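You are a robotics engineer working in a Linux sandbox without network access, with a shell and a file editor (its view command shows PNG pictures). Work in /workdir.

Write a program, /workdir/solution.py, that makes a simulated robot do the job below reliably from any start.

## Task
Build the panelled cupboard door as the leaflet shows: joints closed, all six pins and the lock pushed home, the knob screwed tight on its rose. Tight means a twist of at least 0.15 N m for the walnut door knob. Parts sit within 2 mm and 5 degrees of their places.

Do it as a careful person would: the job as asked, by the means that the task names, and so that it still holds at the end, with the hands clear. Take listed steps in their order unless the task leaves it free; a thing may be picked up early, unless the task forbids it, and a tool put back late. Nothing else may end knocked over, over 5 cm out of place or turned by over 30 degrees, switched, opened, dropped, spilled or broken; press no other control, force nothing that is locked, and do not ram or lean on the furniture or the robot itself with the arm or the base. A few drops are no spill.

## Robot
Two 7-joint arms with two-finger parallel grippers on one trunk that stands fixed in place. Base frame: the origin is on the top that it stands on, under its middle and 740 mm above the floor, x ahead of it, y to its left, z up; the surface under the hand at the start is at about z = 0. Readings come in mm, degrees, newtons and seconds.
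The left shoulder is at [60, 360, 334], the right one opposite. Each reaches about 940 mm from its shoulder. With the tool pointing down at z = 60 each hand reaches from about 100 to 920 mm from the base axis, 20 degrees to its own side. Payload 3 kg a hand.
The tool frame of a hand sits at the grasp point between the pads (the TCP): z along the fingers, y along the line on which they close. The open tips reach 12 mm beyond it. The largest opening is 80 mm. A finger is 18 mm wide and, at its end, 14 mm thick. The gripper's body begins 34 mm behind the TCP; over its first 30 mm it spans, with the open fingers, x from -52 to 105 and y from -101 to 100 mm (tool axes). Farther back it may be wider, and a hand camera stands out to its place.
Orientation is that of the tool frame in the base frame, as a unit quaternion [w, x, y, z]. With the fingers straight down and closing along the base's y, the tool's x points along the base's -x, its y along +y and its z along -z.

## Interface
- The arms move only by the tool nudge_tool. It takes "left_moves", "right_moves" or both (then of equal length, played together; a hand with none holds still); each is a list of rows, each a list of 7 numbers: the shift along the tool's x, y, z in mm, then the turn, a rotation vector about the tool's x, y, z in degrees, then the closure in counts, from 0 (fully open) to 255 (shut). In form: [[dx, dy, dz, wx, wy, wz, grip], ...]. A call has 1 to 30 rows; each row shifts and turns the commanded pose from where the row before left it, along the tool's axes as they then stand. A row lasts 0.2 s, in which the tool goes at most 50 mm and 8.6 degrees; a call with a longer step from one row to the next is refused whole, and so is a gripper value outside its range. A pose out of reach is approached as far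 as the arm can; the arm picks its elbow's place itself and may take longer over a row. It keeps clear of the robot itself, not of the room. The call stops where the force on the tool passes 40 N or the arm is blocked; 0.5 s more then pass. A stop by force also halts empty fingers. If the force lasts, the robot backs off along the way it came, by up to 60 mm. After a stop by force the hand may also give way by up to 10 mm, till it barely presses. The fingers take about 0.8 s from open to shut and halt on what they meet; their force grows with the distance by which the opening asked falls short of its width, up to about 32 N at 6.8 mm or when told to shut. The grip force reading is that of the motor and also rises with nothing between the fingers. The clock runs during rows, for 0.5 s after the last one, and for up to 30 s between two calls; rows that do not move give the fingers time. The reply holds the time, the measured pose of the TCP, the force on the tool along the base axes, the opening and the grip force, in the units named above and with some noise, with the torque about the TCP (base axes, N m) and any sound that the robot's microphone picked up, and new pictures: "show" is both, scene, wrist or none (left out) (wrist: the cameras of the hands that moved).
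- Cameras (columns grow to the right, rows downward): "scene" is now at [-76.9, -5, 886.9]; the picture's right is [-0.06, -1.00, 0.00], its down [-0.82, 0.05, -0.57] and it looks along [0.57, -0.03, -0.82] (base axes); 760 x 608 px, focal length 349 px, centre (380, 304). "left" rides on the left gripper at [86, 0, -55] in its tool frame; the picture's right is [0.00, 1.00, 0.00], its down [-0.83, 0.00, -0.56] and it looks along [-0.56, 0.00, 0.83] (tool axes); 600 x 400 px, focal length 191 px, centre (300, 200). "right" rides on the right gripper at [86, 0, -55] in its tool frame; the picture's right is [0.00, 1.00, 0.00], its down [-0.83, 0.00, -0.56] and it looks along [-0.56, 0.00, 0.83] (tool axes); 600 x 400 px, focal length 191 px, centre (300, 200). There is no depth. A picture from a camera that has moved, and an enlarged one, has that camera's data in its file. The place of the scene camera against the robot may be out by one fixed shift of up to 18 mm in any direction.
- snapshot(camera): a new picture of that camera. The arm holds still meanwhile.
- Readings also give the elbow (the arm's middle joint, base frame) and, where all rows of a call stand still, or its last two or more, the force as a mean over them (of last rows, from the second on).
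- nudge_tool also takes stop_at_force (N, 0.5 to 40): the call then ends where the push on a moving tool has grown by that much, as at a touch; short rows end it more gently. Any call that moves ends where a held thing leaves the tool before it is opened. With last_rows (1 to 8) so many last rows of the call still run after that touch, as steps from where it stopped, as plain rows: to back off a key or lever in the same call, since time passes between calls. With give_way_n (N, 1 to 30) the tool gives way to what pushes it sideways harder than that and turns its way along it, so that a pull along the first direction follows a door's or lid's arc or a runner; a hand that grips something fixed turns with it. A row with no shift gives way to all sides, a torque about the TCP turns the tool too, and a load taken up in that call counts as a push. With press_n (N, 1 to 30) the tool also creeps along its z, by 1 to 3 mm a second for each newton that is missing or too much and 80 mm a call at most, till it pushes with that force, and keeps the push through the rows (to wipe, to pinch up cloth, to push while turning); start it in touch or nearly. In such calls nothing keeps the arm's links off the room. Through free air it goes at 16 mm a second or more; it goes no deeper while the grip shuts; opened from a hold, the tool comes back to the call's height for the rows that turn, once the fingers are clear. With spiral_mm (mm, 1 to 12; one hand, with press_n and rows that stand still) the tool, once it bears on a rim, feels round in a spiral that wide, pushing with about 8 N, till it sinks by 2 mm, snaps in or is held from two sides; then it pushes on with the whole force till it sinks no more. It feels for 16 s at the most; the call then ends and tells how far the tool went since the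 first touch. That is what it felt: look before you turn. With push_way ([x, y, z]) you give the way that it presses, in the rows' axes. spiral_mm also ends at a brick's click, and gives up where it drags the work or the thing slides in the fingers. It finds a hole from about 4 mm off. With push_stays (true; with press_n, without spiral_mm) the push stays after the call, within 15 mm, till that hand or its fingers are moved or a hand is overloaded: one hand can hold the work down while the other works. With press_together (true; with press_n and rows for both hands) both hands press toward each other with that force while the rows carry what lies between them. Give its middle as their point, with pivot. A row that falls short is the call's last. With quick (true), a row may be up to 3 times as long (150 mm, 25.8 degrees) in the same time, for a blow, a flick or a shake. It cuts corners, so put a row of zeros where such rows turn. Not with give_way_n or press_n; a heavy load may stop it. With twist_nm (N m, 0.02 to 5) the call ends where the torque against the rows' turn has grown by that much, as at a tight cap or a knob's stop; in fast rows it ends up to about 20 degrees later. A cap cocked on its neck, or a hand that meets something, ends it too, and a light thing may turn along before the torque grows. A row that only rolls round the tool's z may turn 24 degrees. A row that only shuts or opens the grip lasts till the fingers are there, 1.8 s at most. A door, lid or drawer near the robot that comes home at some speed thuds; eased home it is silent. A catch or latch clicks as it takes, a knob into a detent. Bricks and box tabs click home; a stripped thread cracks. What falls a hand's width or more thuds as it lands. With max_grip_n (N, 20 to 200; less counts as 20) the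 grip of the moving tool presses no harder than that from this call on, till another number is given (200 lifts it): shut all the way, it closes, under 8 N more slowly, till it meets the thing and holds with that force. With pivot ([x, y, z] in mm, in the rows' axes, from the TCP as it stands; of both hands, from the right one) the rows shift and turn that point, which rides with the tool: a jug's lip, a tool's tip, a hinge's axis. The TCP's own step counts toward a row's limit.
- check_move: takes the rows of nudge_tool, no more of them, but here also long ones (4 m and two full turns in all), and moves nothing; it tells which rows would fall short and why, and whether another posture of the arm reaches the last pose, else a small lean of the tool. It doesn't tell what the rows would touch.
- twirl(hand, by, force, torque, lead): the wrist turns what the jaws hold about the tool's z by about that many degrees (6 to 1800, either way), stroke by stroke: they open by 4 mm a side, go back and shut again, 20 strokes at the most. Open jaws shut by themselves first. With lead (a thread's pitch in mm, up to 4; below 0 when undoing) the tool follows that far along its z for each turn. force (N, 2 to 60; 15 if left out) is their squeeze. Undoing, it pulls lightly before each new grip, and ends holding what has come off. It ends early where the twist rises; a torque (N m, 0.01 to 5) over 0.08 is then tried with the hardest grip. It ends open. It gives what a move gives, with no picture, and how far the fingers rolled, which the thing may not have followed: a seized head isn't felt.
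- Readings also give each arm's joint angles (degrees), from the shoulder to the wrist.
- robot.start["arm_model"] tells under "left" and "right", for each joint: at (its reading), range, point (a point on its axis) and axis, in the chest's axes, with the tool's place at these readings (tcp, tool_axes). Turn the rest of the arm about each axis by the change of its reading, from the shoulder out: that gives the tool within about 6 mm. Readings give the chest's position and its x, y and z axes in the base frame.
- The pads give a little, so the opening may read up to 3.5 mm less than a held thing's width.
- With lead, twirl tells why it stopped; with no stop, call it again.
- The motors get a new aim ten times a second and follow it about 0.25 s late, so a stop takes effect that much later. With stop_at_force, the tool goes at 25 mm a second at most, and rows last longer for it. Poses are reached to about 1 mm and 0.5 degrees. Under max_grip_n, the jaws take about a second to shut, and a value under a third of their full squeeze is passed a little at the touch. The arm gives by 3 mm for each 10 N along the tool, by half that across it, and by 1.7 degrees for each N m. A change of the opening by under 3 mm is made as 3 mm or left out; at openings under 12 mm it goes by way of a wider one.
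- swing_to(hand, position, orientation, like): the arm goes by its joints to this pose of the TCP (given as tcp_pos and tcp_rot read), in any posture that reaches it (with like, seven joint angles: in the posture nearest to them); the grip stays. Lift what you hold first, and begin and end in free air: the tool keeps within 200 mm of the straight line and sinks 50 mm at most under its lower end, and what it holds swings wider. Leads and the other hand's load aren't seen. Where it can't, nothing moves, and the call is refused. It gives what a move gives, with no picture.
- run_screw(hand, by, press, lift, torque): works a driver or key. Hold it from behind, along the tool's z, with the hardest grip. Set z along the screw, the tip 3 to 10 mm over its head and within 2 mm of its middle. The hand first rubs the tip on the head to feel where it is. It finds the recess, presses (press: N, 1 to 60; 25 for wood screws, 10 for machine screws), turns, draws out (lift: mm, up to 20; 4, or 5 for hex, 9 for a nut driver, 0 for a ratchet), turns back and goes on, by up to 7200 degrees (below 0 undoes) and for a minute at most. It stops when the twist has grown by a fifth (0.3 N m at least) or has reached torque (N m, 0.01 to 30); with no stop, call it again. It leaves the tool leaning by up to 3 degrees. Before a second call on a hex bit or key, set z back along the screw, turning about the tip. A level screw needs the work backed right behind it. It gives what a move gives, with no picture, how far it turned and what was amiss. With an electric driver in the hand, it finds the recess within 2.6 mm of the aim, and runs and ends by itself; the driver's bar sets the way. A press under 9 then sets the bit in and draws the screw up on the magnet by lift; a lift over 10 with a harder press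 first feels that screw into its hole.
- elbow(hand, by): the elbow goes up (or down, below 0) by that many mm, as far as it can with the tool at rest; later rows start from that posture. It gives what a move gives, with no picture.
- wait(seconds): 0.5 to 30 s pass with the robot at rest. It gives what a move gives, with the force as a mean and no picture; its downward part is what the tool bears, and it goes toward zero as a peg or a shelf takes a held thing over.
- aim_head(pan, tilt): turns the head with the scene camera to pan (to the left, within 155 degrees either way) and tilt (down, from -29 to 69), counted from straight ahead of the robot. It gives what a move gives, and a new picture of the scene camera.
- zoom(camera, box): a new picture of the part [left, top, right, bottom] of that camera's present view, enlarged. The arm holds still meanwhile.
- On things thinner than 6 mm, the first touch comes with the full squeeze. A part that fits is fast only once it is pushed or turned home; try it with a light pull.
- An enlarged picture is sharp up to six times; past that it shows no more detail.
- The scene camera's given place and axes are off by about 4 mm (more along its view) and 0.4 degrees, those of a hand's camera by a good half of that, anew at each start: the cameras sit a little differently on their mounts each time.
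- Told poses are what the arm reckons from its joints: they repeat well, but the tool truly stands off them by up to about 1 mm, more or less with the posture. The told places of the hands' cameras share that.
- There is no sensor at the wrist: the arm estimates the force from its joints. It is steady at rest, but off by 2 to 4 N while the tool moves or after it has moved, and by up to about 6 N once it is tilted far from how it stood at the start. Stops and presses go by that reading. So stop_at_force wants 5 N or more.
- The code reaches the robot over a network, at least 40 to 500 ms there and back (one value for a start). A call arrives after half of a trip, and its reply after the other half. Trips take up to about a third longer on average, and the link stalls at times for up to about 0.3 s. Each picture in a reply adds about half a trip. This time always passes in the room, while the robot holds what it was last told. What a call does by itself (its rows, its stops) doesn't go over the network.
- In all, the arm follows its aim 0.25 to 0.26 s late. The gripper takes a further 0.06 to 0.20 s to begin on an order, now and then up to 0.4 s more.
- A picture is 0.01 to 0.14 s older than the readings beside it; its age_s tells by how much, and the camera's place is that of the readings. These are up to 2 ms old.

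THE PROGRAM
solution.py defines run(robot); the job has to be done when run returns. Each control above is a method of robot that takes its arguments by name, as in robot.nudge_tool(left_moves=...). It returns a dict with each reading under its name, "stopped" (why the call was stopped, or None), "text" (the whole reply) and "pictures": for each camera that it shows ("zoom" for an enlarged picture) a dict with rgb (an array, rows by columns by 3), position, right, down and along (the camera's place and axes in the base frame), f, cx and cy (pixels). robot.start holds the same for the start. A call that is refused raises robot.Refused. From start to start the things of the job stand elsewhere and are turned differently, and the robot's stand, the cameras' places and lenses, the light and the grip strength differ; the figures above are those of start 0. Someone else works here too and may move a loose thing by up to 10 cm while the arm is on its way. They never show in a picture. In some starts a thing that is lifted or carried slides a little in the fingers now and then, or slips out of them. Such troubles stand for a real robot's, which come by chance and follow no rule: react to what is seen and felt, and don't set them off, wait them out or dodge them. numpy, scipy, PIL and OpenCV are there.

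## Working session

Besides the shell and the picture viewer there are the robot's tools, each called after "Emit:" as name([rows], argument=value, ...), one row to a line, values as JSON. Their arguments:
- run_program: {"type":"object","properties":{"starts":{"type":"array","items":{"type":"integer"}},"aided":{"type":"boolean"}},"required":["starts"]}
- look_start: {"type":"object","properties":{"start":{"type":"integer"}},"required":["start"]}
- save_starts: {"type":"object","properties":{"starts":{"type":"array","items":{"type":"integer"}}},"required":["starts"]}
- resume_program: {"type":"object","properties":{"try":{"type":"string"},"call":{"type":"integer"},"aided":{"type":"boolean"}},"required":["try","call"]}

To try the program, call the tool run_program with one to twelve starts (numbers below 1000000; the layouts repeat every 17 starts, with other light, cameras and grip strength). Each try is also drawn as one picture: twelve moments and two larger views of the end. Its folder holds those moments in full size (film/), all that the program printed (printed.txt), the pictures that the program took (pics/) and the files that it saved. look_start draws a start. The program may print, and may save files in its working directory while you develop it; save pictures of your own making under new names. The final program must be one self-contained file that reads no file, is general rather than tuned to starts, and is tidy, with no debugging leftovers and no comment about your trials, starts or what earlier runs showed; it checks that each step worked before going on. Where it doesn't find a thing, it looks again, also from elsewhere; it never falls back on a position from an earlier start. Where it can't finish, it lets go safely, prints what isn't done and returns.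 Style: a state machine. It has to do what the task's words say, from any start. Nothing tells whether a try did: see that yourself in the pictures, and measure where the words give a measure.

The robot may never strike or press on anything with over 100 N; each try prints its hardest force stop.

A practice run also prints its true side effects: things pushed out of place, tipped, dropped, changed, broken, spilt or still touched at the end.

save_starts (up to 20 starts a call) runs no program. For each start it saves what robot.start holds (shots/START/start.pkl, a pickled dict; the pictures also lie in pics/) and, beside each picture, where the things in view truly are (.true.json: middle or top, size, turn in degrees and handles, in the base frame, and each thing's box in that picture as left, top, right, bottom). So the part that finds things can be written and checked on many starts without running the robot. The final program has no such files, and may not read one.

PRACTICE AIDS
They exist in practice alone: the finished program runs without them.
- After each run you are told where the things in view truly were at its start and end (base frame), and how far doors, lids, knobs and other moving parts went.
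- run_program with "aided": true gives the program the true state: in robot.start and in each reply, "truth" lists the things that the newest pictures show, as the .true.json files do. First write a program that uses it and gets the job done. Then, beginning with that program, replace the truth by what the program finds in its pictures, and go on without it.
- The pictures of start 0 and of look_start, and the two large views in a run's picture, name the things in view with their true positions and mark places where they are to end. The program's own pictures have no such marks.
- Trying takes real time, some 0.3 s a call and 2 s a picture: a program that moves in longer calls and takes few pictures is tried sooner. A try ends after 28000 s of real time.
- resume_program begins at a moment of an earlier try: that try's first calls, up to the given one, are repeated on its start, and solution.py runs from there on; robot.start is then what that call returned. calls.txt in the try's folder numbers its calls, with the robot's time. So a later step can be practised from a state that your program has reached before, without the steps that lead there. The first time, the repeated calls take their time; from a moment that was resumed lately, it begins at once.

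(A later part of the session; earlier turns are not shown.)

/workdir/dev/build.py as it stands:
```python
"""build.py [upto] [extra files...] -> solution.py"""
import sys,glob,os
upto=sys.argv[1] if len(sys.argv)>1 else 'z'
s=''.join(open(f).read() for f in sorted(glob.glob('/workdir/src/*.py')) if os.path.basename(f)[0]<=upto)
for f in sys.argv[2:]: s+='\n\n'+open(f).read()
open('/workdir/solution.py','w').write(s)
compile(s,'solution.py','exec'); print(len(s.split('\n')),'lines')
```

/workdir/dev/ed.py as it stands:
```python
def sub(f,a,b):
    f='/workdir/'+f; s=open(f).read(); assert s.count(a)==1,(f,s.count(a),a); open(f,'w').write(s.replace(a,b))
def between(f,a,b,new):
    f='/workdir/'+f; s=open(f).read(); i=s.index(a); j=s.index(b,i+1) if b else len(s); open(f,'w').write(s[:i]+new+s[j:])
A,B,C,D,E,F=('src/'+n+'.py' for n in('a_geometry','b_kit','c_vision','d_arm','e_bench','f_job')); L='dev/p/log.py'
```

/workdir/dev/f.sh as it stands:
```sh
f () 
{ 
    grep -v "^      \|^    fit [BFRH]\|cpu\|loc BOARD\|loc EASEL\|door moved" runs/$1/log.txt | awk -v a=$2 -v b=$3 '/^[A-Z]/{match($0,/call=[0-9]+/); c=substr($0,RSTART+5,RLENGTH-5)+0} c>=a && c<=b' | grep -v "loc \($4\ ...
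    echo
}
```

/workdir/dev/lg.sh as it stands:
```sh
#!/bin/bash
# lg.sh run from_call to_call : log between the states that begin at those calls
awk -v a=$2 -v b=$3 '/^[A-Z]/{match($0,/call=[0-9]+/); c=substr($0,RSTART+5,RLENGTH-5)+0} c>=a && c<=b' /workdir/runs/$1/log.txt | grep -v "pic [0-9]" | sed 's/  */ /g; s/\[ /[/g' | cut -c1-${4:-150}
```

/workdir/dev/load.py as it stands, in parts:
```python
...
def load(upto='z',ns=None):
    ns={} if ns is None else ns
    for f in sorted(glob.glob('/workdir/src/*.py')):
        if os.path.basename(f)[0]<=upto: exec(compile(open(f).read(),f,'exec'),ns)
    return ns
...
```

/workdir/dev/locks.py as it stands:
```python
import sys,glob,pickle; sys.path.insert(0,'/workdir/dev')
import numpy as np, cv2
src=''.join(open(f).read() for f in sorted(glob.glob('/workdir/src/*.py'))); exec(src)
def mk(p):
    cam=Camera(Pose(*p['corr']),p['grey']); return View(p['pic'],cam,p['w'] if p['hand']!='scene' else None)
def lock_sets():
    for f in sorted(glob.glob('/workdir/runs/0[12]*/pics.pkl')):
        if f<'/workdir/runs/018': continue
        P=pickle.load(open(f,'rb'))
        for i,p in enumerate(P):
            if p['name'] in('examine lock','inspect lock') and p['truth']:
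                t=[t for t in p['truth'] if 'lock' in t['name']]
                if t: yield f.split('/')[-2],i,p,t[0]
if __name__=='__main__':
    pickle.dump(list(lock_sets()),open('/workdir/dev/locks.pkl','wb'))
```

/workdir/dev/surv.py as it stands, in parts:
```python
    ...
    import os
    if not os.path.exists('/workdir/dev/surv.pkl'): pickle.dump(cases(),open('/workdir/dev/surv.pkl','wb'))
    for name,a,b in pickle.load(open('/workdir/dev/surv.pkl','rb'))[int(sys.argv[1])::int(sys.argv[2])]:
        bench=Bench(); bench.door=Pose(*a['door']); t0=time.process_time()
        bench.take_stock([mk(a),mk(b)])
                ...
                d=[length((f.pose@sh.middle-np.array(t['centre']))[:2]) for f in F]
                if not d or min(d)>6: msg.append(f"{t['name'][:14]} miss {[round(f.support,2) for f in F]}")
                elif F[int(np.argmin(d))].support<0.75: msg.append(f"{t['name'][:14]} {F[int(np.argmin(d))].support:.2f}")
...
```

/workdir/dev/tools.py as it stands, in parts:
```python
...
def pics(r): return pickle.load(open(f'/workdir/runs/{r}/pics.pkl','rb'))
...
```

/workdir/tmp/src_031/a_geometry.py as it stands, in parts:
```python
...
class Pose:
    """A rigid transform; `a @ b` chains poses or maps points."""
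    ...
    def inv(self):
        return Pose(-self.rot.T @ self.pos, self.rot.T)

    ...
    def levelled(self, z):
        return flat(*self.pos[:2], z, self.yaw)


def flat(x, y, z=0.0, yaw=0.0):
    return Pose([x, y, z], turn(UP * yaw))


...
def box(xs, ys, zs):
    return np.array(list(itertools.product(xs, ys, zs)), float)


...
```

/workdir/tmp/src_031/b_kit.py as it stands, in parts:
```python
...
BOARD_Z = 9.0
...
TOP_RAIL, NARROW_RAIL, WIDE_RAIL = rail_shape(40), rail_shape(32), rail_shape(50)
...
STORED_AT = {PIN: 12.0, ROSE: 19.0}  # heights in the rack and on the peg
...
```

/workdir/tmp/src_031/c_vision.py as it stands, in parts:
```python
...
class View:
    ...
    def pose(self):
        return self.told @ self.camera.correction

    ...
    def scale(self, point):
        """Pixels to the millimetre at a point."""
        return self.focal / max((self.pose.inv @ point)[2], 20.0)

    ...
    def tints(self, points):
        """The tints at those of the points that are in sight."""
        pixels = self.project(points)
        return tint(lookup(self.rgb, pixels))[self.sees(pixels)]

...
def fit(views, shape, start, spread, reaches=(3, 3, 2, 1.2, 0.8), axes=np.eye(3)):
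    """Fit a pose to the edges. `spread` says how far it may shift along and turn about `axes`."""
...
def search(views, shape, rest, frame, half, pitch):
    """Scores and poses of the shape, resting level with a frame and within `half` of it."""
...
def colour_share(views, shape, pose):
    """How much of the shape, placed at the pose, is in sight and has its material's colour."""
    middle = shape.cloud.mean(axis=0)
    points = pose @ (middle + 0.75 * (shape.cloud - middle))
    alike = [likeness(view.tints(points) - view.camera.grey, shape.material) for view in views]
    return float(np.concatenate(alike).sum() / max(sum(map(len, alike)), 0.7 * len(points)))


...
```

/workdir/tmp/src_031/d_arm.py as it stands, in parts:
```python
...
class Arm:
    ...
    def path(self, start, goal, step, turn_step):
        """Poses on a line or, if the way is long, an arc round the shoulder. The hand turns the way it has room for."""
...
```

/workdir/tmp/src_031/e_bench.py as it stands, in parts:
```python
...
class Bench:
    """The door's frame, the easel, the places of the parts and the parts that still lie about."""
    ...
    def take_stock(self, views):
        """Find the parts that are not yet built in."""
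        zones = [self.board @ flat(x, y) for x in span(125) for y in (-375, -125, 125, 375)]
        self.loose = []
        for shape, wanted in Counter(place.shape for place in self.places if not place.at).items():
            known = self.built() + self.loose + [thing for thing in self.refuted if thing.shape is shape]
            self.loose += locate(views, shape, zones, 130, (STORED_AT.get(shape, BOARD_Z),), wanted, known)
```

```bash
cd /workdir && python3 - <<'EOF'
import sys; sys.path.insert(0,'/workdir/dev')
from ed import *
sub(E,'''        """Find the parts that are not yet built in."""''','''        """Find the parts that are not yet built in; the large ones first, since a small one may fit a piece of them."""''')
sub(E,'''        for shape, wanted in Counter(place.shape for place in self.places if not place.at).items():
''','''        missing = Counter(place.shape for place in self.places if not place.at)
        for shape in sorted(missing, key=lambda shape: -shape.size):
''')
sub(E,"(STORED_AT.get(shape, BOARD_Z),), wanted, known)","(STORED_AT.get(shape, BOARD_Z),), missing[shape], known)")
sub('dev/surv.py','''msg.append(f"{t['name'][:14]} miss {[round(f.support,2) for f in F]}")''','''msg.append(f"{t['name'][:14]} miss {[(round(f.support,2),round(x),round(f.pose.tilt)) for f,x in zip(F,d)]}")''')
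sub('dev/surv.py',"        bench=Bench();","        if name.endswith('_start1') and name>'020': continue\n        bench=Bench();")
EOF
cd dev && (python3 surv.py 0 2 > ../tmp/s0.txt & python3 surv.py 1 2 > ../tmp/s1.txt; wait; sort ../tmp/s0.txt ../tmp/s1.txt)
```

```text
018_start0 15.1s brass knob ros 0.71 brass lock bar miss [(0.65, 7, 1)]
019_start0 15.2s brass lock bar miss [(0.68, 7, 1)]
019_start1 14.6s brass knob ros 0.65
019_start2 14.4s
019_start9 15.7s brass knob ros 0.70
024_start12 14.0s
024_start15 11.5s
024_start3 12.8s
024_start4 14.6s
024_start5 15.4s brass knob ros 0.70 brass lock bar miss [(0.67, 8, 1)]
024_start7 14.3s
025_start10 13.2s brass lock bar 0.75
025_start11 13.8s
025_start12 14.8s
025_start13 14.3s brass knob ros 0.72
025_start14 18.0s
025_start16 16.3s
025_start6 16.3s
025_start8 16.5s brass knob ros 0.71
031_start102 17.4s brass lock bar miss [(0.7, 9, 1)]
031_start103 16.1s
031_start104 16.5s brass knob ros 0.69
031_start108 15.8s
031_start111 17.2s
031_start113 15.6s
031_start114 13.4s
031_start117 12.6s
```

```bash
cd /workdir && python3 dev/build.py z dev/p/log.py
```

```text
1813 lines
```

Emit:
run_program(starts=[204,205,206,207,208,209,210,211,212,213], aided=true)

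```text
start 204: the program ran to its end; ended at 1241 s after 752 calls; force stops 0; side effects: none; picture: runs/032_start204/film.png
truly, at the start (base frame, mm): top door rail middle [480.0, -217.0, 19.0], turned -87.0 degrees; narrow door rail middle [480.0, -140.0, 19.0], turned 88.0 degrees; wide door rail middle [425.0, -343.0, 19.0], turned -169.0 degrees; raised walnut panel middle [423.0, 252.0, 19.0], turned -67.0 degrees; raised walnut panel middle [509.0, 362.0, 19.0], turned 82.0 degrees; closing stile middle [662.0, -324.0, 25.0], turned 62.0 degrees; red joint pin middle [562.0, 225.0, 29.0], turned 90.0 degrees; red joint pin middle [562.0, 267.0, 29.0], turned 90.0 degrees; red joint pin middle [562.0, 309.0, 29.0], turned 90.0 degrees; red joint pin middle [604.0, 225.0, 29.0], turned 90.0 degrees; red joint pin middle [604.0, 267.0, 29.0], turned 90.0 degrees; red joint pin middle [604.0, 309.0, 29.0], turned 90.0 degrees; brass lock barrel middle [729.0, 204.0, 14.0], turned -127.0 degrees; brass knob rose middle [672.0, 245.0, 21.0], turned 90.0 degrees; walnut door knob middle [669.0, 426.0, 24.0], turned 119.0 degrees; cupboard door kit board middle [550.0, 45.0, 12.0], turned 90.0 degrees
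truly, at the end (base frame, mm): top door rail middle [501.0, -43.0, 19.0], turned 90.0 degrees; narrow door rail middle [501.0, 41.0, 19.0], turned 90.0 degrees; wide door rail middle [501.0, 129.0, 19.0], turned 90.0 degrees; raised walnut panel middle [501.0, 81.0, 19.0], turned -89.0 degrees; raised walnut panel middle [500.0, 1.0, 19.0], turned 90.0 degrees; closing stile middle [563.0, 46.0, 25.0], turned 90.0 degrees; red joint pin middle [556.0, 41.0, 29.0], turned 57.0 degrees; red joint pin middle [445.0, 129.0, 29.0], turned 56.0 degrees; red joint pin middle [445.0, -44.0, 29.0], turned 90.0 degrees; red joint pin middle [445.0, 40.0, 29.0], turned 56.0 degrees; red joint pin middle [557.0, 130.0, 29.0], turned 57.0 degrees; red joint pin middle [556.0, -43.0, 29.0], turned 56.0 degrees; brass lock barrel middle [565.0, 86.0, 25.0], turned -92.0 degrees; brass knob rose middle [565.0, -1.0, 31.0], turned 92.0 degrees; walnut door knob middle [565.0, -1.0, 48.0], turned 97.0 degrees
The door is built.
SET_DOWN knob: the part did not go down to its pl @644 
real 1926 cpu 138

start 205: the program ran to its end; ended at 1012 s after 561 calls; force stops 0; side effects: none; picture: runs/032_start205/film.png
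truly, at the start (base frame, mm): top door rail middle [480.0, -217.0, 19.0], turned -87.0 degrees; narrow door rail middle [480.0, -140.0, 19.0], turned 88.0 degrees; wide door rail middle [479.0, -373.0, 19.0], turned -62.0 degrees; raised walnut panel middle [417.0, 249.0, 19.0], turned 111.0 degrees; raised walnut panel middle [458.0, 350.0, 19.0], turned 86.0 degrees; closing stile middle [629.0, 31.0, 25.0], turned -87.0 degrees; red joint pin middle [562.0, 225.0, 29.0], turned 90.0 degrees; red joint pin middle [562.0, 267.0, 29.0], turned 90.0 degrees; red joint pin middle [562.0, 309.0, 29.0], turned 90.0 degrees; red joint pin middle [604.0, 225.0, 29.0], turned 90.0 degrees; red joint pin middle [604.0, 267.0, 29.0], turned 90.0 degrees; red joint pin middle [604.0, 309.0, 29.0], turned 90.0 degrees; brass lock barrel middle [716.0, 175.0, 23.0], turned -89.0 degrees; brass knob rose middle [672.0, 245.0, 21.0], turned 90.0 degrees; walnut door knob middle [640.0, 444.0, 24.0], turned 173.0 degrees; hanging stile middle [439.0, 45.0, 19.0], turned 90.0 degrees
truly, at the end (base frame, mm): top door rail middle [480.0, -217.0, 19.0], turned -87.0 degrees; narrow door rail middle [501.0, 40.0, 19.0], turned 90.0 degrees; wide door rail middle [479.0, -373.0, 19.0], turned -62.0 degrees; raised walnut panel middle [417.0, 249.0, 19.0], turned 112.0 degrees; raised walnut panel middle [458.0, 350.0, 19.0], turned 86.0 degrees; closing stile middle [660.0, -180.0, 25.0], turned -90.0 degrees; red joint pin middle [562.0, 225.0, 29.0], turned 90.0 degrees; red joint pin middle [562.0, 267.0, 29.0], turned 90.0 degrees; red joint pin middle [562.0, 309.0, 29.0], turned 90.0 degrees; red joint pin middle [604.0, 225.0, 29.0], turned 90.0 degrees; red joint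 pin middle [604.0, 267.0, 29.0], turned 90.0 degrees; red joint pin middle [604.0, 309.0, 29.0], turned 90.0 degrees; brass lock barrel middle [716.0, 175.0, 23.0], turned -89.0 degrees; brass knob rose middle [672.0, 245.0, 21.0], turned 90.0 degrees; walnut door knob middle [640.0, 444.0, 24.0], turned 173.0 degrees
Not done: top rail, wide rail, upper panel, lower panel, closing stile, pin 1, pin 2, pin 3, pin 4, pin 5, pin 6, rose, lock, knob, squaring up (last trouble: the top rail is nowhere to be seen).
EXAMINE top rail: a part is not where it was seen @106 x7
MAKE_ROOM top rail: a part is not where it was seen @124 x6
LOOK_AROUND top rail: the top rail is nowhere to be seen @179 x3
real 1627 cpu 464

start 206: the program ran to its end; ended at 984 s after 793 calls; force stops 0; side effects: none; picture: runs/032_start206/film.png
truly, at the start (base frame, mm): top door rail middle [430.0, -267.0, 19.0], turned -87.0 degrees; narrow door rail middle [430.0, -190.0, 19.0], turned 88.0 degrees; wide door rail middle [351.0, -399.0, 19.0], turned 31.0 degrees; raised walnut panel middle [431.0, 198.0, 19.0], turned 64.0 degrees; raised walnut panel middle [365.0, 308.0, 19.0], turned -80.0 degrees; closing stile middle [578.0, -346.0, 25.0], turned 106.0 degrees; red joint pin middle [512.0, 175.0, 29.0], turned 90.0 degrees; red joint pin middle [512.0, 217.0, 29.0], turned 90.0 degrees; red joint pin middle [512.0, 259.0, 29.0], turned 90.0 degrees; red joint pin middle [554.0, 175.0, 29.0], turned 90.0 degrees; red joint pin middle [554.0, 217.0, 29.0], turned 90.0 degrees; red joint pin middle [554.0, 259.0, 29.0], turned 90.0 degrees; brass lock barrel middle [566.0, 312.0, 23.0], turned 3.0 degrees; brass knob rose middle [622.0, 195.0, 21.0],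 turned 90.0 degrees; walnut door knob middle [509.0, 413.0, 24.0], turned -90.0 degrees; cupboard door kit board middle [500.0, -5.0, 12.0], turned 90.0 degrees
truly, at the end (base frame, mm): top door rail middle [450.0, -96.0, 19.0], turned 88.0 degrees; narrow door rail middle [450.0, -12.0, 19.0], turned 88.0 degrees; wide door rail middle [449.0, 79.0, 19.0], turned 90.0 degrees; raised walnut panel middle [448.0, 28.0, 19.0], turned 90.0 degrees; raised walnut panel middle [449.0, -52.0, 19.0], turned -92.0 degrees; closing stile middle [529.0, -11.0, 25.0], turned 85.0 degrees; red joint pin middle [511.0, 175.0, 29.0], turned 90.0 degrees; red joint pin middle [511.0, 217.0, 29.0], turned 90.0 degrees; red joint pin middle [511.0, 259.0, 29.0], turned 90.0 degrees; red joint pin middle [553.0, 175.0, 29.0], turned 90.0 degrees; red joint pin middle [553.0, 217.0, 29.0], turned 90.0 degrees; red joint pin middle [553.0, 259.0, 29.0], turned 90.0 degrees; brass lock barrel middle [565.0, 312.0, 23.0], turned 3.0 degrees; brass knob rose middle [621.0, 195.0, 21.0], turned 90.0 degrees; walnut door knob middle [508.0, 413.0, 24.0], turned -90.0 degrees
Not done: closing stile, pin 1, pin 2, pin 3, pin 4, pin 5, pin 6, rose, lock, knob, squaring up (last trouble: None).
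real 1423 cpu 90

start 207: the program ran to its end; ended at 1049 s after 693 calls; force stops 0; side effects: none; picture: runs/032_start207/film.png
truly, at the start (base frame, mm): top door rail middle [480.0, -317.0, 19.0], turned -87.0 degrees; narrow door rail middle [480.0, -240.0, 19.0], turned 88.0 degrees; wide door rail middle [556.0, -452.0, 19.0], turned -74.0 degrees; raised walnut panel middle [458.0, 145.0, 19.0], turned 93.0 degrees; raised walnut panel middle [458.0, 250.0, 19.0], turned 86.0 degrees; closing stile middle [640.0, -268.0, 25.0], turned -77.0 degrees; red joint pin middle [562.0, 125.0, 29.0], turned 90.0 degrees; red joint pin middle [562.0, 167.0, 29.0], turned 90.0 degrees; red joint pin middle [562.0, 209.0, 29.0], turned 90.0 degrees; red joint pin middle [604.0, 125.0, 29.0], turned 90.0 degrees; red joint pin middle [604.0, 167.0, 29.0], turned 90.0 degrees; red joint pin middle [604.0, 209.0, 29.0], turned 90.0 degrees; brass lock barrel middle [667.0, 322.0, 23.0], turned 173.0 degrees; brass knob rose middle [672.0, 145.0, 21.0], turned 90.0 degrees; walnut door knob middle [692.0, 86.0, 24.0], turned 111.0 degrees; cupboard door kit board middle [550.0, -55.0, 12.0], turned 90.0 degrees
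truly, at the end (base frame, mm): top door rail middle [501.0, -143.0, 19.0], turned 90.0 degrees; narrow door rail middle [501.0, -59.0, 19.0], turned 90.0 degrees; wide door rail middle [501.0, 30.0, 19.0], turned 90.0 degrees; raised walnut panel middle [500.0, -99.0, 19.0], turned 90.0 degrees; raised walnut panel middle [500.0, -19.0, 19.0], turned 90.0 degrees; closing stile middle [563.0, -54.0, 25.0], turned 90.0 degrees; red joint pin middle [556.0, -59.0, 29.0], turned 57.0 degrees; red joint pin middle [556.0, 30.0, 29.0], turned 57.0 degrees; red joint pin middle [445.0, 30.0, 29.0], turned 56.0 degrees; red joint pin middle [557.0, -144.0, 29.0], turned 56.0 degrees; red joint pin middle [445.0, -60.0, 29.0], turned 56.0 degrees; red joint pin middle [445.0, -143.0, 29.0], turned 87.0 degrees; brass lock barrel middle [565.0, -14.0, 25.0], turned 89.0 degrees; brass knob rose middle [565.0, -102.0, 31.0], turned 91.0 degrees; walnut door knob middle [565.0, -101.0, 48.0], turned 85.0 degrees
The door is built.
real 1676 cpu 130

start 208: the program ran to its end; ended at 1249 s after 774 calls; force stops 0; side effects: none; picture: runs/032_start208/film.png
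truly, at the start (base frame, mm): top door rail middle [423.0, -322.0, 19.0], turned 164.0 degrees; narrow door rail middle [480.0, -190.0, 19.0], turned 88.0 degrees; wide door rail middle [550.0, -411.0, 19.0], turned -175.0 degrees; raised walnut panel middle [426.0, 188.0, 19.0], turned -92.0 degrees; raised walnut panel middle [409.0, 313.0, 19.0], turned 107.0 degrees; closing stile middle [628.0, -59.0, 25.0], turned 97.0 degrees; red joint pin middle [562.0, 175.0, 29.0], turned 90.0 degrees; red joint pin middle [562.0, 217.0, 29.0], turned 90.0 degrees; red joint pin middle [562.0, 259.0, 29.0], turned 90.0 degrees; red joint pin middle [604.0, 175.0, 29.0], turned 90.0 degrees; red joint pin middle [604.0, 217.0, 29.0], turned 90.0 degrees; red joint pin middle [604.0, 259.0, 29.0], turned 90.0 degrees; brass lock barrel middle [625.0, 413.0, 23.0], turned -45.0 degrees; brass knob rose middle [672.0, 195.0, 21.0], turned 90.0 degrees; walnut door knob middle [610.0, 127.0, 24.0], turned 168.0 degrees; cupboard door kit board middle [550.0, -5.0, 12.0], turned 90.0 degrees
truly, at the end (base frame, mm): top door rail middle [501.0, -94.0, 19.0], turned 90.0 degrees; narrow door rail middle [501.0, -10.0, 19.0], turned 90.0 degrees; wide door rail middle [501.0, 79.0, 19.0], turned 90.0 degrees; raised walnut panel middle [501.0, 31.0, 19.0], turned -90.0 degrees; raised walnut panel middle [501.0, -49.0, 19.0], turned 90.0 degrees; closing stile middle [563.0, -5.0, 25.0], turned 90.0 degrees; red joint pin middle [557.0, -94.0, 29.0], turned 56.0 degrees; red joint pin middle [557.0, 79.0, 29.0], turned 56.0 degrees; red joint pin middle [445.0, -94.0, 29.0], turned 56.0 degrees; red joint pin middle [557.0, -10.0, 29.0], turned 57.0 degrees; red joint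 pin middle [445.0, 80.0, 29.0], turned 56.0 degrees; red joint pin middle [445.0, -9.0, 29.0], turned 57.0 degrees; brass lock barrel middle [566.0, 35.0, 25.0], turned -89.0 degrees; brass knob rose middle [566.0, -52.0, 31.0], turned 89.0 degrees; walnut door knob middle [565.0, -52.0, 48.0], turned 106.0 degrees
The door is built.
GRASP upper panel: the jaws did not close on the part @211 
real 1837 cpu 154

start 209: the program ran to its end; ended at 1189 s after 730 calls; force stops 0; side effects: none; picture: runs/032_start209/film.png
truly, at the start (base frame, mm): top door rail middle [480.0, -217.0, 19.0], turned -87.0 degrees; narrow door rail middle [461.0, -151.0, 19.0], turned -87.0 degrees; wide door rail middle [510.0, -371.0, 19.0], turned 124.0 degrees; raised walnut panel middle [458.0, 245.0, 19.0], turned 93.0 degrees; raised walnut panel middle [441.0, 361.0, 19.0], turned -8.0 degrees; closing stile middle [632.0, -286.0, 25.0], turned -97.0 degrees; red joint pin middle [562.0, 225.0, 29.0], turned 90.0 degrees; red joint pin middle [562.0, 267.0, 29.0], turned 90.0 degrees; red joint pin middle [562.0, 309.0, 29.0], turned 90.0 degrees; red joint pin middle [604.0, 225.0, 29.0], turned 90.0 degrees; red joint pin middle [604.0, 267.0, 29.0], turned 90.0 degrees; red joint pin middle [604.0, 309.0, 29.0], turned 90.0 degrees; brass lock barrel middle [730.0, 150.0, 14.0], turned 83.0 degrees; brass knob rose middle [672.0, 245.0, 21.0], turned 90.0 degrees; walnut door knob middle [699.0, 1.0, 24.0], turned -87.0 degrees; cupboard door kit board middle [550.0, 45.0, 12.0], turned 90.0 degrees
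truly, at the end (base frame, mm): top door rail middle [501.0, -43.0, 19.0], turned 90.0 degrees; narrow door rail middle [501.0, 41.0, 19.0], turned -90.0 degrees; wide door rail middle [501.0, 130.0, 19.0], turned 90.0 degrees; raised walnut panel middle [500.0, 81.0, 19.0], turned 90.0 degrees; raised walnut panel middle [500.0, 1.0, 19.0], turned -89.0 degrees; closing stile middle [563.0, 45.0, 25.0], turned 90.0 degrees; red joint pin middle [445.0, -43.0, 29.0], turned 81.0 degrees; red joint pin middle [445.0, 130.0, 29.0], turned 57.0 degrees; red joint pin middle [557.0, -44.0, 29.0], turned 56.0 degrees; red joint pin middle [556.0, 129.0, 29.0], turned 80.0 degrees; red joint pin middle [557.0, 40.0, 29.0], turned 57.0 degrees; red joint pin middle [445.0, 40.0, 29.0], turned 56.0 degrees; brass lock barrel middle [566.0, 85.0, 25.0], turned 91.0 degrees; brass knob rose middle [565.0, -2.0, 31.0], turned 91.0 degrees; walnut door knob middle [565.0, -2.0, 48.0], turned -114.0 degrees
The door is built.
CARRY upper panel: the held thing left the tool; the  @185 x2
real 1742 cpu 156

start 210: the program ran to its end; ended at 1234 s after 812 calls; force stops 0; side effects: none; picture: runs/032_start210/film.png
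truly, at the start (base frame, mm): top door rail middle [480.0, -217.0, 19.0], turned -87.0 degrees; narrow door rail middle [480.0, -140.0, 19.0], turned 88.0 degrees; wide door rail middle [450.0, -311.0, 19.0], turned -97.0 degrees; raised walnut panel middle [457.0, 225.0, 19.0], turned 0.0 degrees; raised walnut panel middle [431.0, 351.0, 19.0], turned -37.0 degrees; closing stile middle [618.0, -142.0, 25.0], turned 79.0 degrees; red joint pin middle [562.0, 225.0, 29.0], turned 90.0 degrees; red joint pin middle [562.0, 267.0, 29.0], turned 90.0 degrees; red joint pin middle [562.0, 309.0, 29.0], turned 90.0 degrees; red joint pin middle [604.0, 225.0, 29.0], turned 90.0 degrees; red joint pin middle [604.0, 267.0, 29.0], turned 90.0 degrees; red joint pin middle [604.0, 309.0, 29.0], turned 90.0 degrees; brass lock barrel middle [639.0, 76.0, 23.0], turned 80.0 degrees; brass knob rose middle [672.0, 245.0, 21.0], turned 90.0 degrees; walnut door knob middle [668.0, 170.0, 24.0], turned 147.0 degrees; cupboard door kit board middle [550.0, 45.0, 12.0], turned 90.0 degrees
truly, at the end (base frame, mm): top door rail middle [501.0, -44.0, 19.0], turned 90.0 degrees; narrow door rail middle [501.0, 40.0, 19.0], turned 90.0 degrees; wide door rail middle [501.0, 129.0, 19.0], turned 90.0 degrees; raised walnut panel middle [500.0, 0.0, 19.0], turned 91.0 degrees; raised walnut panel middle [501.0, 80.0, 19.0], turned -90.0 degrees; closing stile middle [563.0, 45.0, 25.0], turned 90.0 degrees; red joint pin middle [445.0, 40.0, 29.0], turned 56.0 degrees; red joint pin middle [445.0, 129.0, 29.0], turned 56.0 degrees; red joint pin middle [445.0, -44.0, 29.0], turned 56.0 degrees; red joint pin middle [556.0, 40.0, 29.0], turned 56.0 degrees; red joint pin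 middle [556.0, -44.0, 29.0], turned 56.0 degrees; red joint pin middle [556.0, 129.0, 29.0], turned 56.0 degrees; brass lock barrel middle [565.0, 85.0, 25.0], turned 90.0 degrees; brass knob rose middle [564.0, -2.0, 31.0], turned 88.0 degrees; walnut door knob middle [565.0, -2.0, 48.0], turned 119.0 degrees
The door is built.
SET_DOWN top rail: the part did not go down to its pl @95 
real 1887 cpu 173

start 211: the program ran to its end; ended at 1184 s after 697 calls; force stops 0; side effects: none; picture: runs/032_start211/film.png
truly, at the start (base frame, mm): top door rail middle [591.0, -360.0, 19.0], turned 94.0 degrees; narrow door rail middle [455.0, -247.0, 19.0], turned -174.0 degrees; wide door rail middle [447.0, -450.0, 19.0], turned 68.0 degrees; raised walnut panel middle [476.0, 152.0, 19.0], turned 106.0 degrees; raised walnut panel middle [458.0, 250.0, 19.0], turned 86.0 degrees; closing stile middle [660.0, -213.0, 25.0], turned 131.0 degrees; red joint pin middle [562.0, 125.0, 29.0], turned 90.0 degrees; red joint pin middle [562.0, 167.0, 29.0], turned 90.0 degrees; red joint pin middle [562.0, 209.0, 29.0], turned 90.0 degrees; red joint pin middle [604.0, 125.0, 29.0], turned 90.0 degrees; red joint pin middle [604.0, 167.0, 29.0], turned 90.0 degrees; red joint pin middle [604.0, 209.0, 29.0], turned 90.0 degrees; brass lock barrel middle [516.0, 327.0, 23.0], turned 145.0 degrees; brass knob rose middle [672.0, 145.0, 21.0], turned 90.0 degrees; walnut door knob middle [567.0, 270.0, 24.0], turned 29.0 degrees; hanging stile middle [439.0, -55.0, 19.0], turned 90.0 degrees
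truly, at the end (base frame, mm): top door rail middle [501.0, -144.0, 19.0], turned 90.0 degrees; narrow door rail middle [501.0, -60.0, 19.0], turned -90.0 degrees; wide door rail middle [501.0, 29.0, 19.0], turned 90.0 degrees; raised walnut panel middle [500.0, -20.0, 19.0], turned 91.0 degrees; raised walnut panel middle [500.0, -99.0, 19.0], turned 90.0 degrees; closing stile middle [563.0, -55.0, 25.0], turned 90.0 degrees; red joint pin middle [445.0, -144.0, 29.0], turned 91.0 degrees; red joint pin middle [445.0, 29.0, 29.0], turned 79.0 degrees; red joint pin middle [557.0, -144.0, 29.0], turned 56.0 degrees; red joint pin middle [445.0, -60.0, 29.0], turned 91.0 degrees; red joint pin middle [557.0, -60.0, 29.0], turned 57.0 degrees; red joint pin middle [557.0, 29.0, 29.0], turned 80.0 degrees; brass lock barrel middle [566.0, -15.0, 25.0], turned 90.0 degrees; brass knob rose middle [565.0, -102.0, 31.0], turned 92.0 degrees; walnut door knob middle [565.0, -102.0, 48.0], turned -27.0 degrees
The door is built.
real 1827 cpu 150

start 212: the program ran to its end; ended at 1087 s after 755 calls; force stops 0; side effects: none; picture: runs/032_start212/film.png
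truly, at the start (base frame, mm): top door rail middle [480.0, -217.0, 19.0], turned -87.0 degrees; narrow door rail middle [480.0, -140.0, 19.0], turned 88.0 degrees; wide door rail middle [541.0, -322.0, 19.0], turned 79.0 degrees; raised walnut panel middle [458.0, 245.0, 19.0], turned 93.0 degrees; raised walnut panel middle [424.0, 363.0, 19.0], turned 71.0 degrees; closing stile middle [704.0, -228.0, 25.0], turned 86.0 degrees; red joint pin middle [562.0, 225.0, 29.0], turned 90.0 degrees; red joint pin middle [562.0, 267.0, 29.0], turned 90.0 degrees; red joint pin middle [562.0, 309.0, 29.0], turned 90.0 degrees; red joint pin middle [604.0, 225.0, 29.0], turned 90.0 degrees; red joint pin middle [604.0, 267.0, 29.0], turned 90.0 degrees; red joint pin middle [604.0, 309.0, 29.0], turned 90.0 degrees; brass lock barrel middle [635.0, 165.0, 23.0], turned -140.0 degrees; brass knob rose middle [672.0, 245.0, 21.0], turned 90.0 degrees; walnut door knob middle [682.0, 196.0, 24.0], turned 135.0 degrees; cupboard door kit board middle [550.0, 45.0, 12.0], turned 90.0 degrees
truly, at the end (base frame, mm): top door rail middle [501.0, -43.0, 19.0], turned 90.0 degrees; narrow door rail middle [501.0, 41.0, 19.0], turned 90.0 degrees; wide door rail middle [501.0, 130.0, 19.0], turned 90.0 degrees; raised walnut panel middle [500.0, 81.0, 19.0], turned 91.0 degrees; raised walnut panel middle [501.0, 1.0, 19.0], turned 91.0 degrees; closing stile middle [563.0, 46.0, 25.0], turned 90.0 degrees; red joint pin middle [445.0, 41.0, 29.0], turned 80.0 degrees; red joint pin middle [445.0, 130.0, 29.0], turned 56.0 degrees; red joint pin middle [445.0, -43.0, 29.0], turned 56.0 degrees; red joint pin middle [556.0, -43.0, 29.0], turned 56.0 degrees; red joint pin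 middle [556.0, 130.0, 29.0], turned 79.0 degrees; red joint pin middle [556.0, 41.0, 29.0], turned 57.0 degrees; brass lock barrel middle [566.0, 86.0, 25.0], turned -89.0 degrees; brass knob rose middle [565.0, -2.0, 31.0], turned 119.0 degrees; walnut door knob middle [565.0, -1.0, 48.0], turned 80.0 degrees
The door is built.
CARRY top rail: the held thing left the tool; the  @98 
CARRY pin 3: the held thing left the tool; the  @445 
INSPECT pin 6: the left arm fell short of its goa @591 
real 1748 cpu 143

start 213: the program ran to its end; ended at 1262 s after 753 calls; force stops 0; side effects: none; picture: runs/032_start213/film.png
truly, at the start (base frame, mm): top door rail middle [272.0, -146.0, 19.0], turned 41.0 degrees; narrow door rail middle [311.0, -85.0, 19.0], turned 43.0 degrees; wide door rail middle [177.0, -168.0, 19.0], turned -138.0 degrees; raised walnut panel middle [568.0, 203.0, 19.0], turned 48.0 degrees; raised walnut panel middle [642.0, 277.0, 19.0], turned 41.0 degrees; closing stile middle [397.0, -242.0, 25.0], turned 67.0 degrees; red joint pin middle [627.0, 115.0, 29.0], turned 45.0 degrees; red joint pin middle [657.0, 145.0, 29.0], turned 45.0 degrees; red joint pin middle [687.0, 175.0, 29.0], turned 45.0 degrees; red joint pin middle [657.0, 86.0, 29.0], turned 45.0 degrees; red joint pin middle [687.0, 115.0, 29.0], turned 45.0 degrees; red joint pin middle [716.0, 145.0, 29.0], turned 45.0 degrees; brass lock barrel middle [613.0, 56.0, 23.0], turned -43.0 degrees; brass knob rose middle [719.0, 52.0, 21.0], turned 45.0 degrees; walnut door knob middle [747.0, 223.0, 24.0], turned -113.0 degrees; cupboard door kit board middle [491.0, -4.0, 12.0], turned 45.0 degrees
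truly, at the end (base frame, mm): top door rail middle [394.0, -31.0, 19.0], turned 45.0 degrees; narrow door rail middle [453.0, 28.0, 19.0], turned 45.0 degrees; wide door rail middle [516.0, 91.0, 19.0], turned 45.0 degrees; raised walnut panel middle [482.0, 56.0, 19.0], turned 46.0 degrees; raised walnut panel middle [425.0, 0.0, 19.0], turned 46.0 degrees; closing stile middle [501.0, -12.0, 25.0], turned 45.0 degrees; red joint pin middle [414.0, 68.0, 29.0], turned 11.0 degrees; red joint pin middle [477.0, 130.0, 29.0], turned 56.0 degrees; red joint pin middle [434.0, -70.0, 29.0], turned 11.0 degrees; red joint pin middle [493.0, -11.0, 29.0], turned 56.0 degrees; red joint pin middle [355.0, 8.0, 29.0], turned 11.0 degrees; red joint pin middle [556.0, 52.0, 29.0], turned 12.0 degrees; brass lock barrel middle [531.0, 14.0, 25.0], turned -134.0 degrees; brass knob rose middle [469.0, -47.0, 31.0], turned 48.0 degrees; walnut door knob middle [469.0, -47.0, 48.0], turned -168.0 degrees; cupboard door leaflet middle [239.0, 173.0, 133.0], turned 41.0 degrees
The door is built.
GUIDE top rail: the jaws did not close on the top  @111 
INSPECT top rail: the top rail is not at its place @126 
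real 1857 cpu 177
```

```bash
cd /workdir && source dev/f.sh; f 032_start205 30 200 "PA\|PI\|RO\|L\|K" | cut -c1-330
```

```text
SURVEY @40; loc CLOSING 1.00[189.9 -14.1 9.8 y-176.7 t0]; loc WIDE_RAIL 0.98[40.2 -418.3 9.2 y28.5 t0]; loc TOP_RAIL 1.00[41.4 -262.3 8.8 y3.1 t0]; loc NARROW_RAIL 1.00[41.3 -185.2 8.8 y-2.0 t0]
MAKE_ROOM narrow rail @42; course right 0.23 grip [0. 0. 15.] 93 tilts [0, 0] w 38 goal [220.0 -225.0 9.0 y180.0 t0]
EXAMINE narrow rail @44; true [189.6 -13.9] z[9.0, 41.0] y-177 t0; loc CLOSING 1.00[190.1 -14.2 9.3 y-176.9 t0]; course right 0.17 grip [0. 0. 15.] 93 tilts [0, 0] w 38 goal [220.0 -225.0 9.0 y180.0 t0]
GRASP narrow rail @48; grip [0. 0.3 14.8] 0.0
CARRY narrow rail @53; true [219.9 -223.9] z[54.0, 86.0] y-180 t0; fit CLOSING 1.00/132[220.3 -224.3 54.1 y180.0 t0] 1.00/132[220.3 -224.2 54.0 y180.0 t0]; grip [0. 0.3 14.8] 0.0
SET_DOWN narrow rail @56
SURVEY narrow rail @61; loc CLOSING 1.00[220.9 -224.8 9.4 y179.9 t0]; loc WIDE_RAIL 0.98[40.1 -418.3 9.1 y28.5 t0]; loc TOP_RAIL 1.00[41.2 -262.2 9.0 y3.1 t0]; loc NARROW_RAIL 1.00[41.2 -185.2 8.8 y-2.0 t0]
EXAMINE narrow rail @66; true [40.9 -185.2] z[9.0, 29.0] y-2 t0; loc NARROW_RAIL 1.00[41.3 -185.1 9.2 y-2.0 t0]; course right 0.04 grip [0. 0. 15.] -2 tilts [0, 0] w 32 goal [100.0 -5.0 9.0 y0.0 t0]
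GRASP narrow rail @70; grip [0.1 0. 15. ] 0.0
CARRY narrow rail @75; true [99.6 -6.1] z[54.0, 75.0] y0 t1; fit NARROW_RAIL 0.78/59[99.9 -5.9 54.5 y0.3 t1] 0.78/58[100.0 -5.9 54.3 y0.3 t1]; grip [0.1 0. 15. ] 0.0
SET_DOWN narrow rail @78
INSPECT narrow rail @83; true [99.6 -5.1] z[9.0, 29.0] y0 t0; fit NARROW_RAIL 1.00/128[100.2 -5.0 9.0 y0.3 t0] 1.00/128[100.2 -5.0 9.0 y0.3 t0]; at [100.2 -5.0 9.0 y0.3 t0] 
GUIDE narrow rail @87
INSPECT narrow rail @97; true [61.8 -5.3] z[9.0, 29.0] y0 t0; fit NARROW_RAIL 1.00/92[62.0 -4.8 9.0 y0.0 t0] 0.66/42[69.5 -4.8 9.0 y0.0 t0]; at [62.0 -4.8 9.0 y0.0 t0] done
SURVEY narrow rail @101; loc CLOSING 1.00[221.3 -225.0 9.2 y179.9 t0]; loc WIDE_RAIL 0.97[40.4 -418.5 9.0 y28.5 t0]; loc TOP_RAIL 1.00[41.6 -262.4 8.7 y3.1 t0]
EXAMINE top rail @106; true [41.3 -262.4] z[9.0, 29.0] y-177 t0; loc TOP_RAIL 0.99[41.2 -262.2 9.1 y3.1 t0]; true [41.3 -262.4] z[9.0, 29.0] y-177 t0; loc TOP_RAIL; loc TOP_RAIL; SETBACK a part is not where it was seen; course right 0.22 grip [0. 0. 15.] 3 til
SURVEY top rail @119; loc CLOSING 1.00[220.9 -224.8 9.4 y179.9 t0]; loc WIDE_RAIL 0.98[40.2 -418.3 9.1 y28.5 t0]; loc TOP_RAIL
LOOK_AROUND top rail @121; true [40.9 -262.2] z[9.0, 29.0] y-177 t0; loc TOP_RAIL 0.56[213.6 -210.3 19.2 y89.9 t5]
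MAKE_ROOM top rail @124; true [40.9 -262.2] z[9.0, 29.0] y-177 t0; loc TOP_RAIL 0.54[214.6 -211.1 19.9 y91.7 t5]; loc TOP_RAIL; SETBACK a part is not where it was seen
SURVEY top rail @138; loc CLOSING 1.00[221.0 -224.7 9.3 y179.9 t0]; loc WIDE_RAIL 0.98[40.1 -418.3 9.2 y28.5 t0]; loc TOP_RAIL
LOOK_AROUND top rail @140; true [40.8 -262.3] z[9.0, 29.0] y-177 t0; loc TOP_RAIL; true [40.8 -262.3] z[9.0, 29.0] y-177 t0; loc TOP_RAIL; true [40.8 -262.3] z[9.0, 29.0] y-177 t0; loc TOP_RAIL; true [40.8 -262.3] z[9.0, 29.0] y-177 t0; loc TOP_RAIL; true [40.
MAKE_ROOM top rail @164; true [40.8 -262.3] z[9.0, 29.0] y-177 t0; loc TOP_RAIL; loc TOP_RAIL; SETBACK a part is not where it was seen
SURVEY top rail @177; loc CLOSING 1.00[221.0 -224.7 9.2 y179.9 t0]; loc WIDE_RAIL 0.99[40.1 -418.2 9.1 y28.5 t0]; loc TOP_RAIL
LOOK_AROUND top rail @179; true [40.8 -262.3] z[9.0, 29.0] y-177 t0; loc TOP_RAIL; true [40.8 -262.3] z[9.0, 29.0] y-177 t0; loc TOP_RAIL; true [40.8 -262.3] z[9.0, 29.0] y-177 t0; loc TOP_RAIL; true [40.8 -262.3] z[9.0, 29.0] y-177 t0; loc TOP_RAIL; true [40.
```

View /workdir/runs/032_start205/film.png

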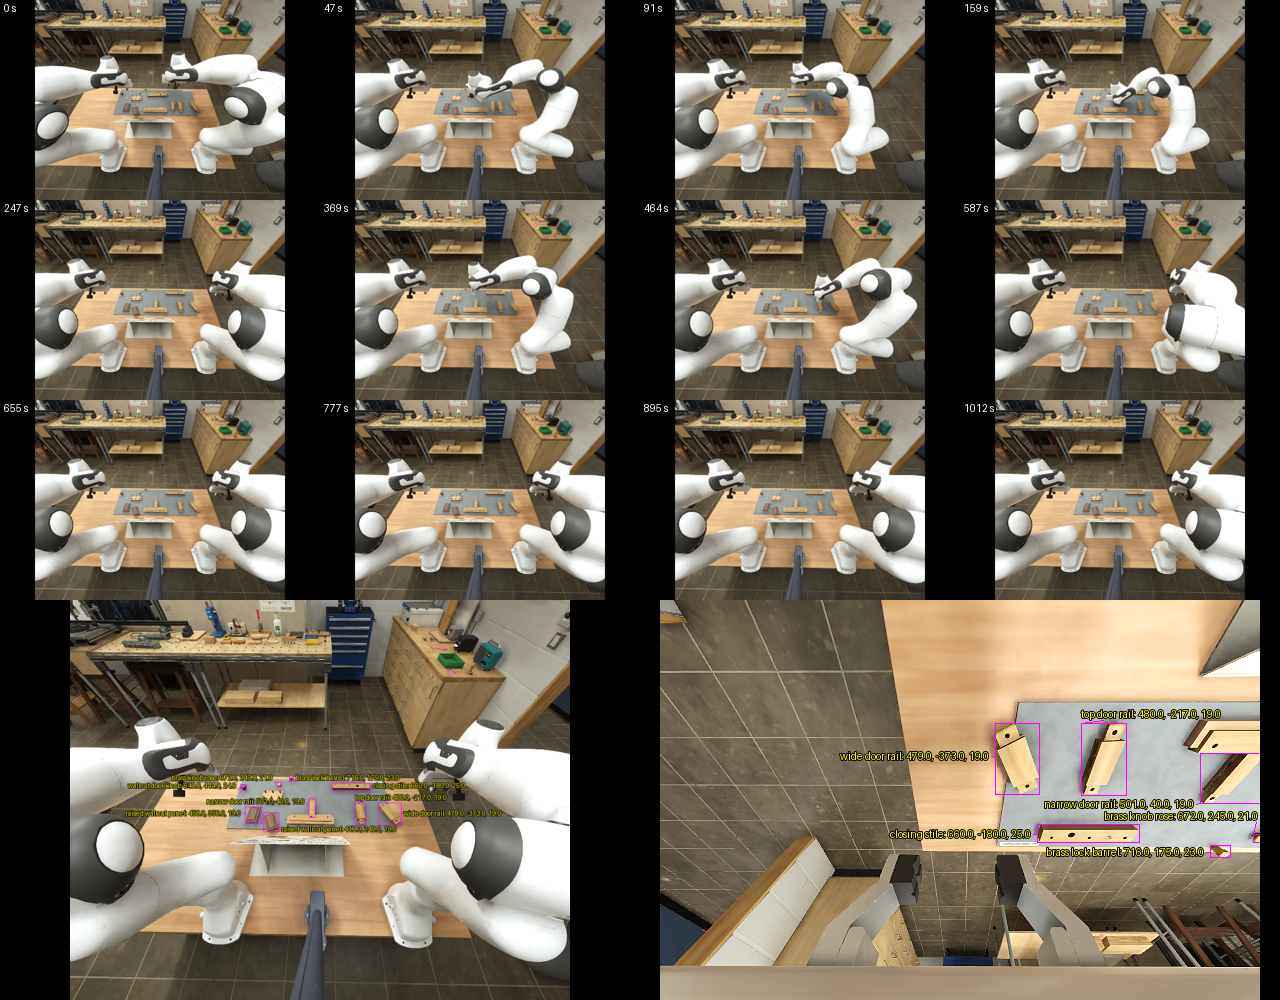

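```bash
cd /workdir && dev/lg.sh 032_start205 106 118 | cut -c1-200; grep -n "^[A-Z]\|SETBACK\|loc TOP" runs/032_start205/log.txt | awk -F: '$1>330' | cut -c1-110 | grep -v "RECOVER\|FIND_BOARD\|CHOOSE\|loc TOP_RAIL$" | head -50
```

```text
EXAMINE top rail t=185 call=106
 #108 nudge r [73.8 -144.8 135. ] y3 w39.4 g0 F[1.2 -2.7 -0.2] j3=33 e616 
 true [41.3 -262.4] z[9.0, 29.0] y-177 t0
 loc TOP_RAIL 0.99[41.2 -262.2 9.1 y3.1 t0]
 #111 nudge r [88. -375.4 134.2] y3 w39.4 g0 F[1.4 0.6 -2. ] j3=27 e636 
 true [41.3 -262.4] z[9.0, 29.0] y-177 t0
 loc TOP_RAIL
 loc TOP_RAIL
 SETBACK a part is not where it was seen
 course right 0.22 grip [0. 0. 15.] 3 tilts [0, 0] w 40 goal [100.0 -89.0 9.0 y0.0 t0]
RECOVER top rail t=207 call=112
 #114 nudge r [88. -375.5 134.1] y3 w39.4 g0 F[1.4 0.4 -2.1] j3=27 e636 
FIND_BOARD top rail t=210 call=114
 #116 nudge r [-18.9 -525.3 300. ] y0 w39.4 g0 F[1.1 0.3 -3.1] j3=14 e650 
 loc BOARD 0.91[107.4 -0.7 0.3 y0.0 t1]
 loc EASEL_FOOT 0.64[-192.2 51.4 0.7 y0.6 t0]
 fit BOARD 0.94/735[111.0 -0.0 0.0 y0.0 t0]
 fit FENCE 0.56/71[-11.7 -0.7 9.2 y0.1 t1] 0.01/0[233.4 -0.0 8.9 y179.8 t0]
 fit RACK 0.67/52[143.7 221.9 8.8 y0.0 t0] 0.08/1[76.6 -222.0 8.1 y179.1 t1]
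 door moved [0.4 -0.2 -0.1 y-0.0 t0] now [439.5 45.3 0.0 y-0.1 t0]
381:  SETBACK the top rail is nowhere to be seen
396:SURVEY top rail t=411 call=233
401:    loc TOP_RAIL 1.00[41.2 -262.2 9.0 y3.1 t0]
410:EXAMINE top rail t=411 call=236
414:    loc TOP_RAIL 0.99[40.9 -262.2 9.5 y3.1 t0]
420:  SETBACK a part is not where it was seen
435:SURVEY top rail t=440 call=249
449:LOOK_AROUND top rail t=440 call=251
453:    loc TOP_RAIL 0.54[204.3 -261.3 32.1 y90.6 t8]
457:EXAMINE top rail t=458 call=255
461:    loc TOP_RAIL 0.58[198.3 -262.3 30.3 y89.6 t10]
462:    loc TOP_RAIL 0.69[198.7 -287.0 29.9 y89.0 t10]
468:  SETBACK a part is not where it was seen
485:SURVEY top rail t=474 call=268
499:LOOK_AROUND top rail t=474 call=270
503:    loc TOP_RAIL 0.59[223.4 -278.4 1.9 y89.9 t10]
506:MAKE_ROOM top rail t=494 call=273
513:  SETBACK a part is not where it was seen
527:SURVEY top rail t=507 call=286
540:LOOK_AROUND top rail t=507 call=288
552:    loc TOP_RAIL 0.55[222.1 -206.8 9.0 y89.7 t13]
556:EXAMINE top rail t=538 call=298
561:    loc TOP_RAIL 0.58[199.0 -205.5 31.2 y89.6 t12]
567:  SETBACK a part is not where it was seen
584:SURVEY top rail t=554 call=311
598:LOOK_AROUND top rail t=554 call=313
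602:    loc TOP_RAIL 0.52[215.3 -203.4 8.8 y90.2 t16]
606:EXAMINE top rail t=575 call=317
610:    loc TOP_RAIL 0.50[220.4 -204.4 7.9 y93.0 t6]
612:  SETBACK a part is not where it was seen
628:SURVEY top rail t=588 call=328
642:LOOK_AROUND top rail t=588 call=330
674:    loc TOP_RAIL 0.52[29.1 -417.9 18.9 y28.3 t1]
677:MAKE_ROOM top rail t=644 call=354
684:  SETBACK a part is not where it was seen
698:SURVEY top rail t=655 call=367
711:LOOK_AROUND top rail t=655 call=369
773:  SETBACK the top rail is nowhere to be seen
788:SURVEY top rail t=748 call=423
793:    loc TOP_RAIL 0.98[41.3 -262.2 9.0 y3.1 t0]
802:EXAMINE top rail t=748 call=426
806:    loc TOP_RAIL 0.99[40.2 -262.0 9.3 y3.1 t0]
812:  SETBACK a part is not where it was seen
827:SURVEY top rail t=777 call=439
841:LOOK_AROUND top rail t=777 call=441
845:    loc TOP_RAIL 0.54[221.4 -206.4 9.1 y89.9 t13]
849:EXAMINE top rail t=796 call=445
854:    loc TOP_RAIL 0.62[198.4 -209.0 31.0 y89.8 t12]
860:  SETBACK a part is not where it was seen
877:SURVEY top rail t=814 call=458
```

```bash
cd /workdir && cat dev/sheet2.py; awk '/EXAMINE top rail t=185/,/RECOVER/' runs/032_start205/log.txt | grep pic
```

```text
import sys,pickle
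from PIL import Image,ImageDraw
# usage: out.png scale run:name|idx ...
ims=[]; sc=float(sys.argv[2])
for a in sys.argv[3:]:
    run,sel=a.split(':')
    P=pickle.load(open(f'runs/{run}/pics.pkl','rb'))
    for s in sel.split(','):
        for i,p in enumerate(P):
            if (s.isdigit() and int(s)==i) or (not s.isdigit() and s.replace('_',' ') in p['name']): ims.append((f"{run} {i} {p['name']}",p['pic']['rgb']))
w,h=int(600*sc),int(400*sc); cols=max(1,min(len(ims),1800//w))
W=Image.new('RGB',(w*cols,h*((len(ims)+cols-1)//cols)))
for k,(n,rgb) in enumerate(ims):
    im=Image.fromarray(rgb).resize((w,h),Image.LANCZOS); ImageDraw.Draw(im).text((5,5),n,fill=(255,255,0))
    W.paste(im,((k%cols)*w,(k//cols)*h))
W.save(sys.argv[1])
      pic 26 right
      pic 27 right
```

```bash
cd /workdir && python3 dev/sheet2.py tmp/a.png 1 032_start205:26,27 && cat > tmp/t.py <<'EOF'
import sys; sys.path.insert(0,'/workdir/dev')
from locks import *
np.set_printoptions(precision=1,suppress=True,linewidth=200)
P=pickle.load(open('/workdir/runs/032_start205/pics.pkl','rb'))
for i in (26,27):
    p=P[i]; v=mk(p); door=Pose(*p['door']); pose=door@flat(41.3,-262.4,9,3.1)
    f=fit([v],TOP_RAIL,pose,(8,8,4,6,6,8))
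    print(i,f.support,colour_share([v],TOP_RAIL,f.pose),p['grey'], np.median(v.tints(pose@box(range(-35,35,5),range(-15,15,5),[20])),axis=0)-v.camera.grey)
    pitch=max(2/v.scale(pose.pos),TOP_RAIL.size/45)
    print([(round(s,2),(door.inv@q).pos) for s,q in search([v],TOP_RAIL,Pose(),pose.levelled(9),35,pitch)])
EOF
python3 tmp/t.py
```

```text
26 0.9927901222980388 0.7882813124898446 [ 5.  0. -0.] [-0.1  0.6  0.1]
[(np.float32(1.51), array([  41.3, -262.4,    8.9]))]
27 0.9926779996645272 0.15898171346776319 [ 5.  0. -0.] [0.2 0.4 0.1]
[(np.float32(0.97), array([  41.3, -262.4,    8.9]))]
```

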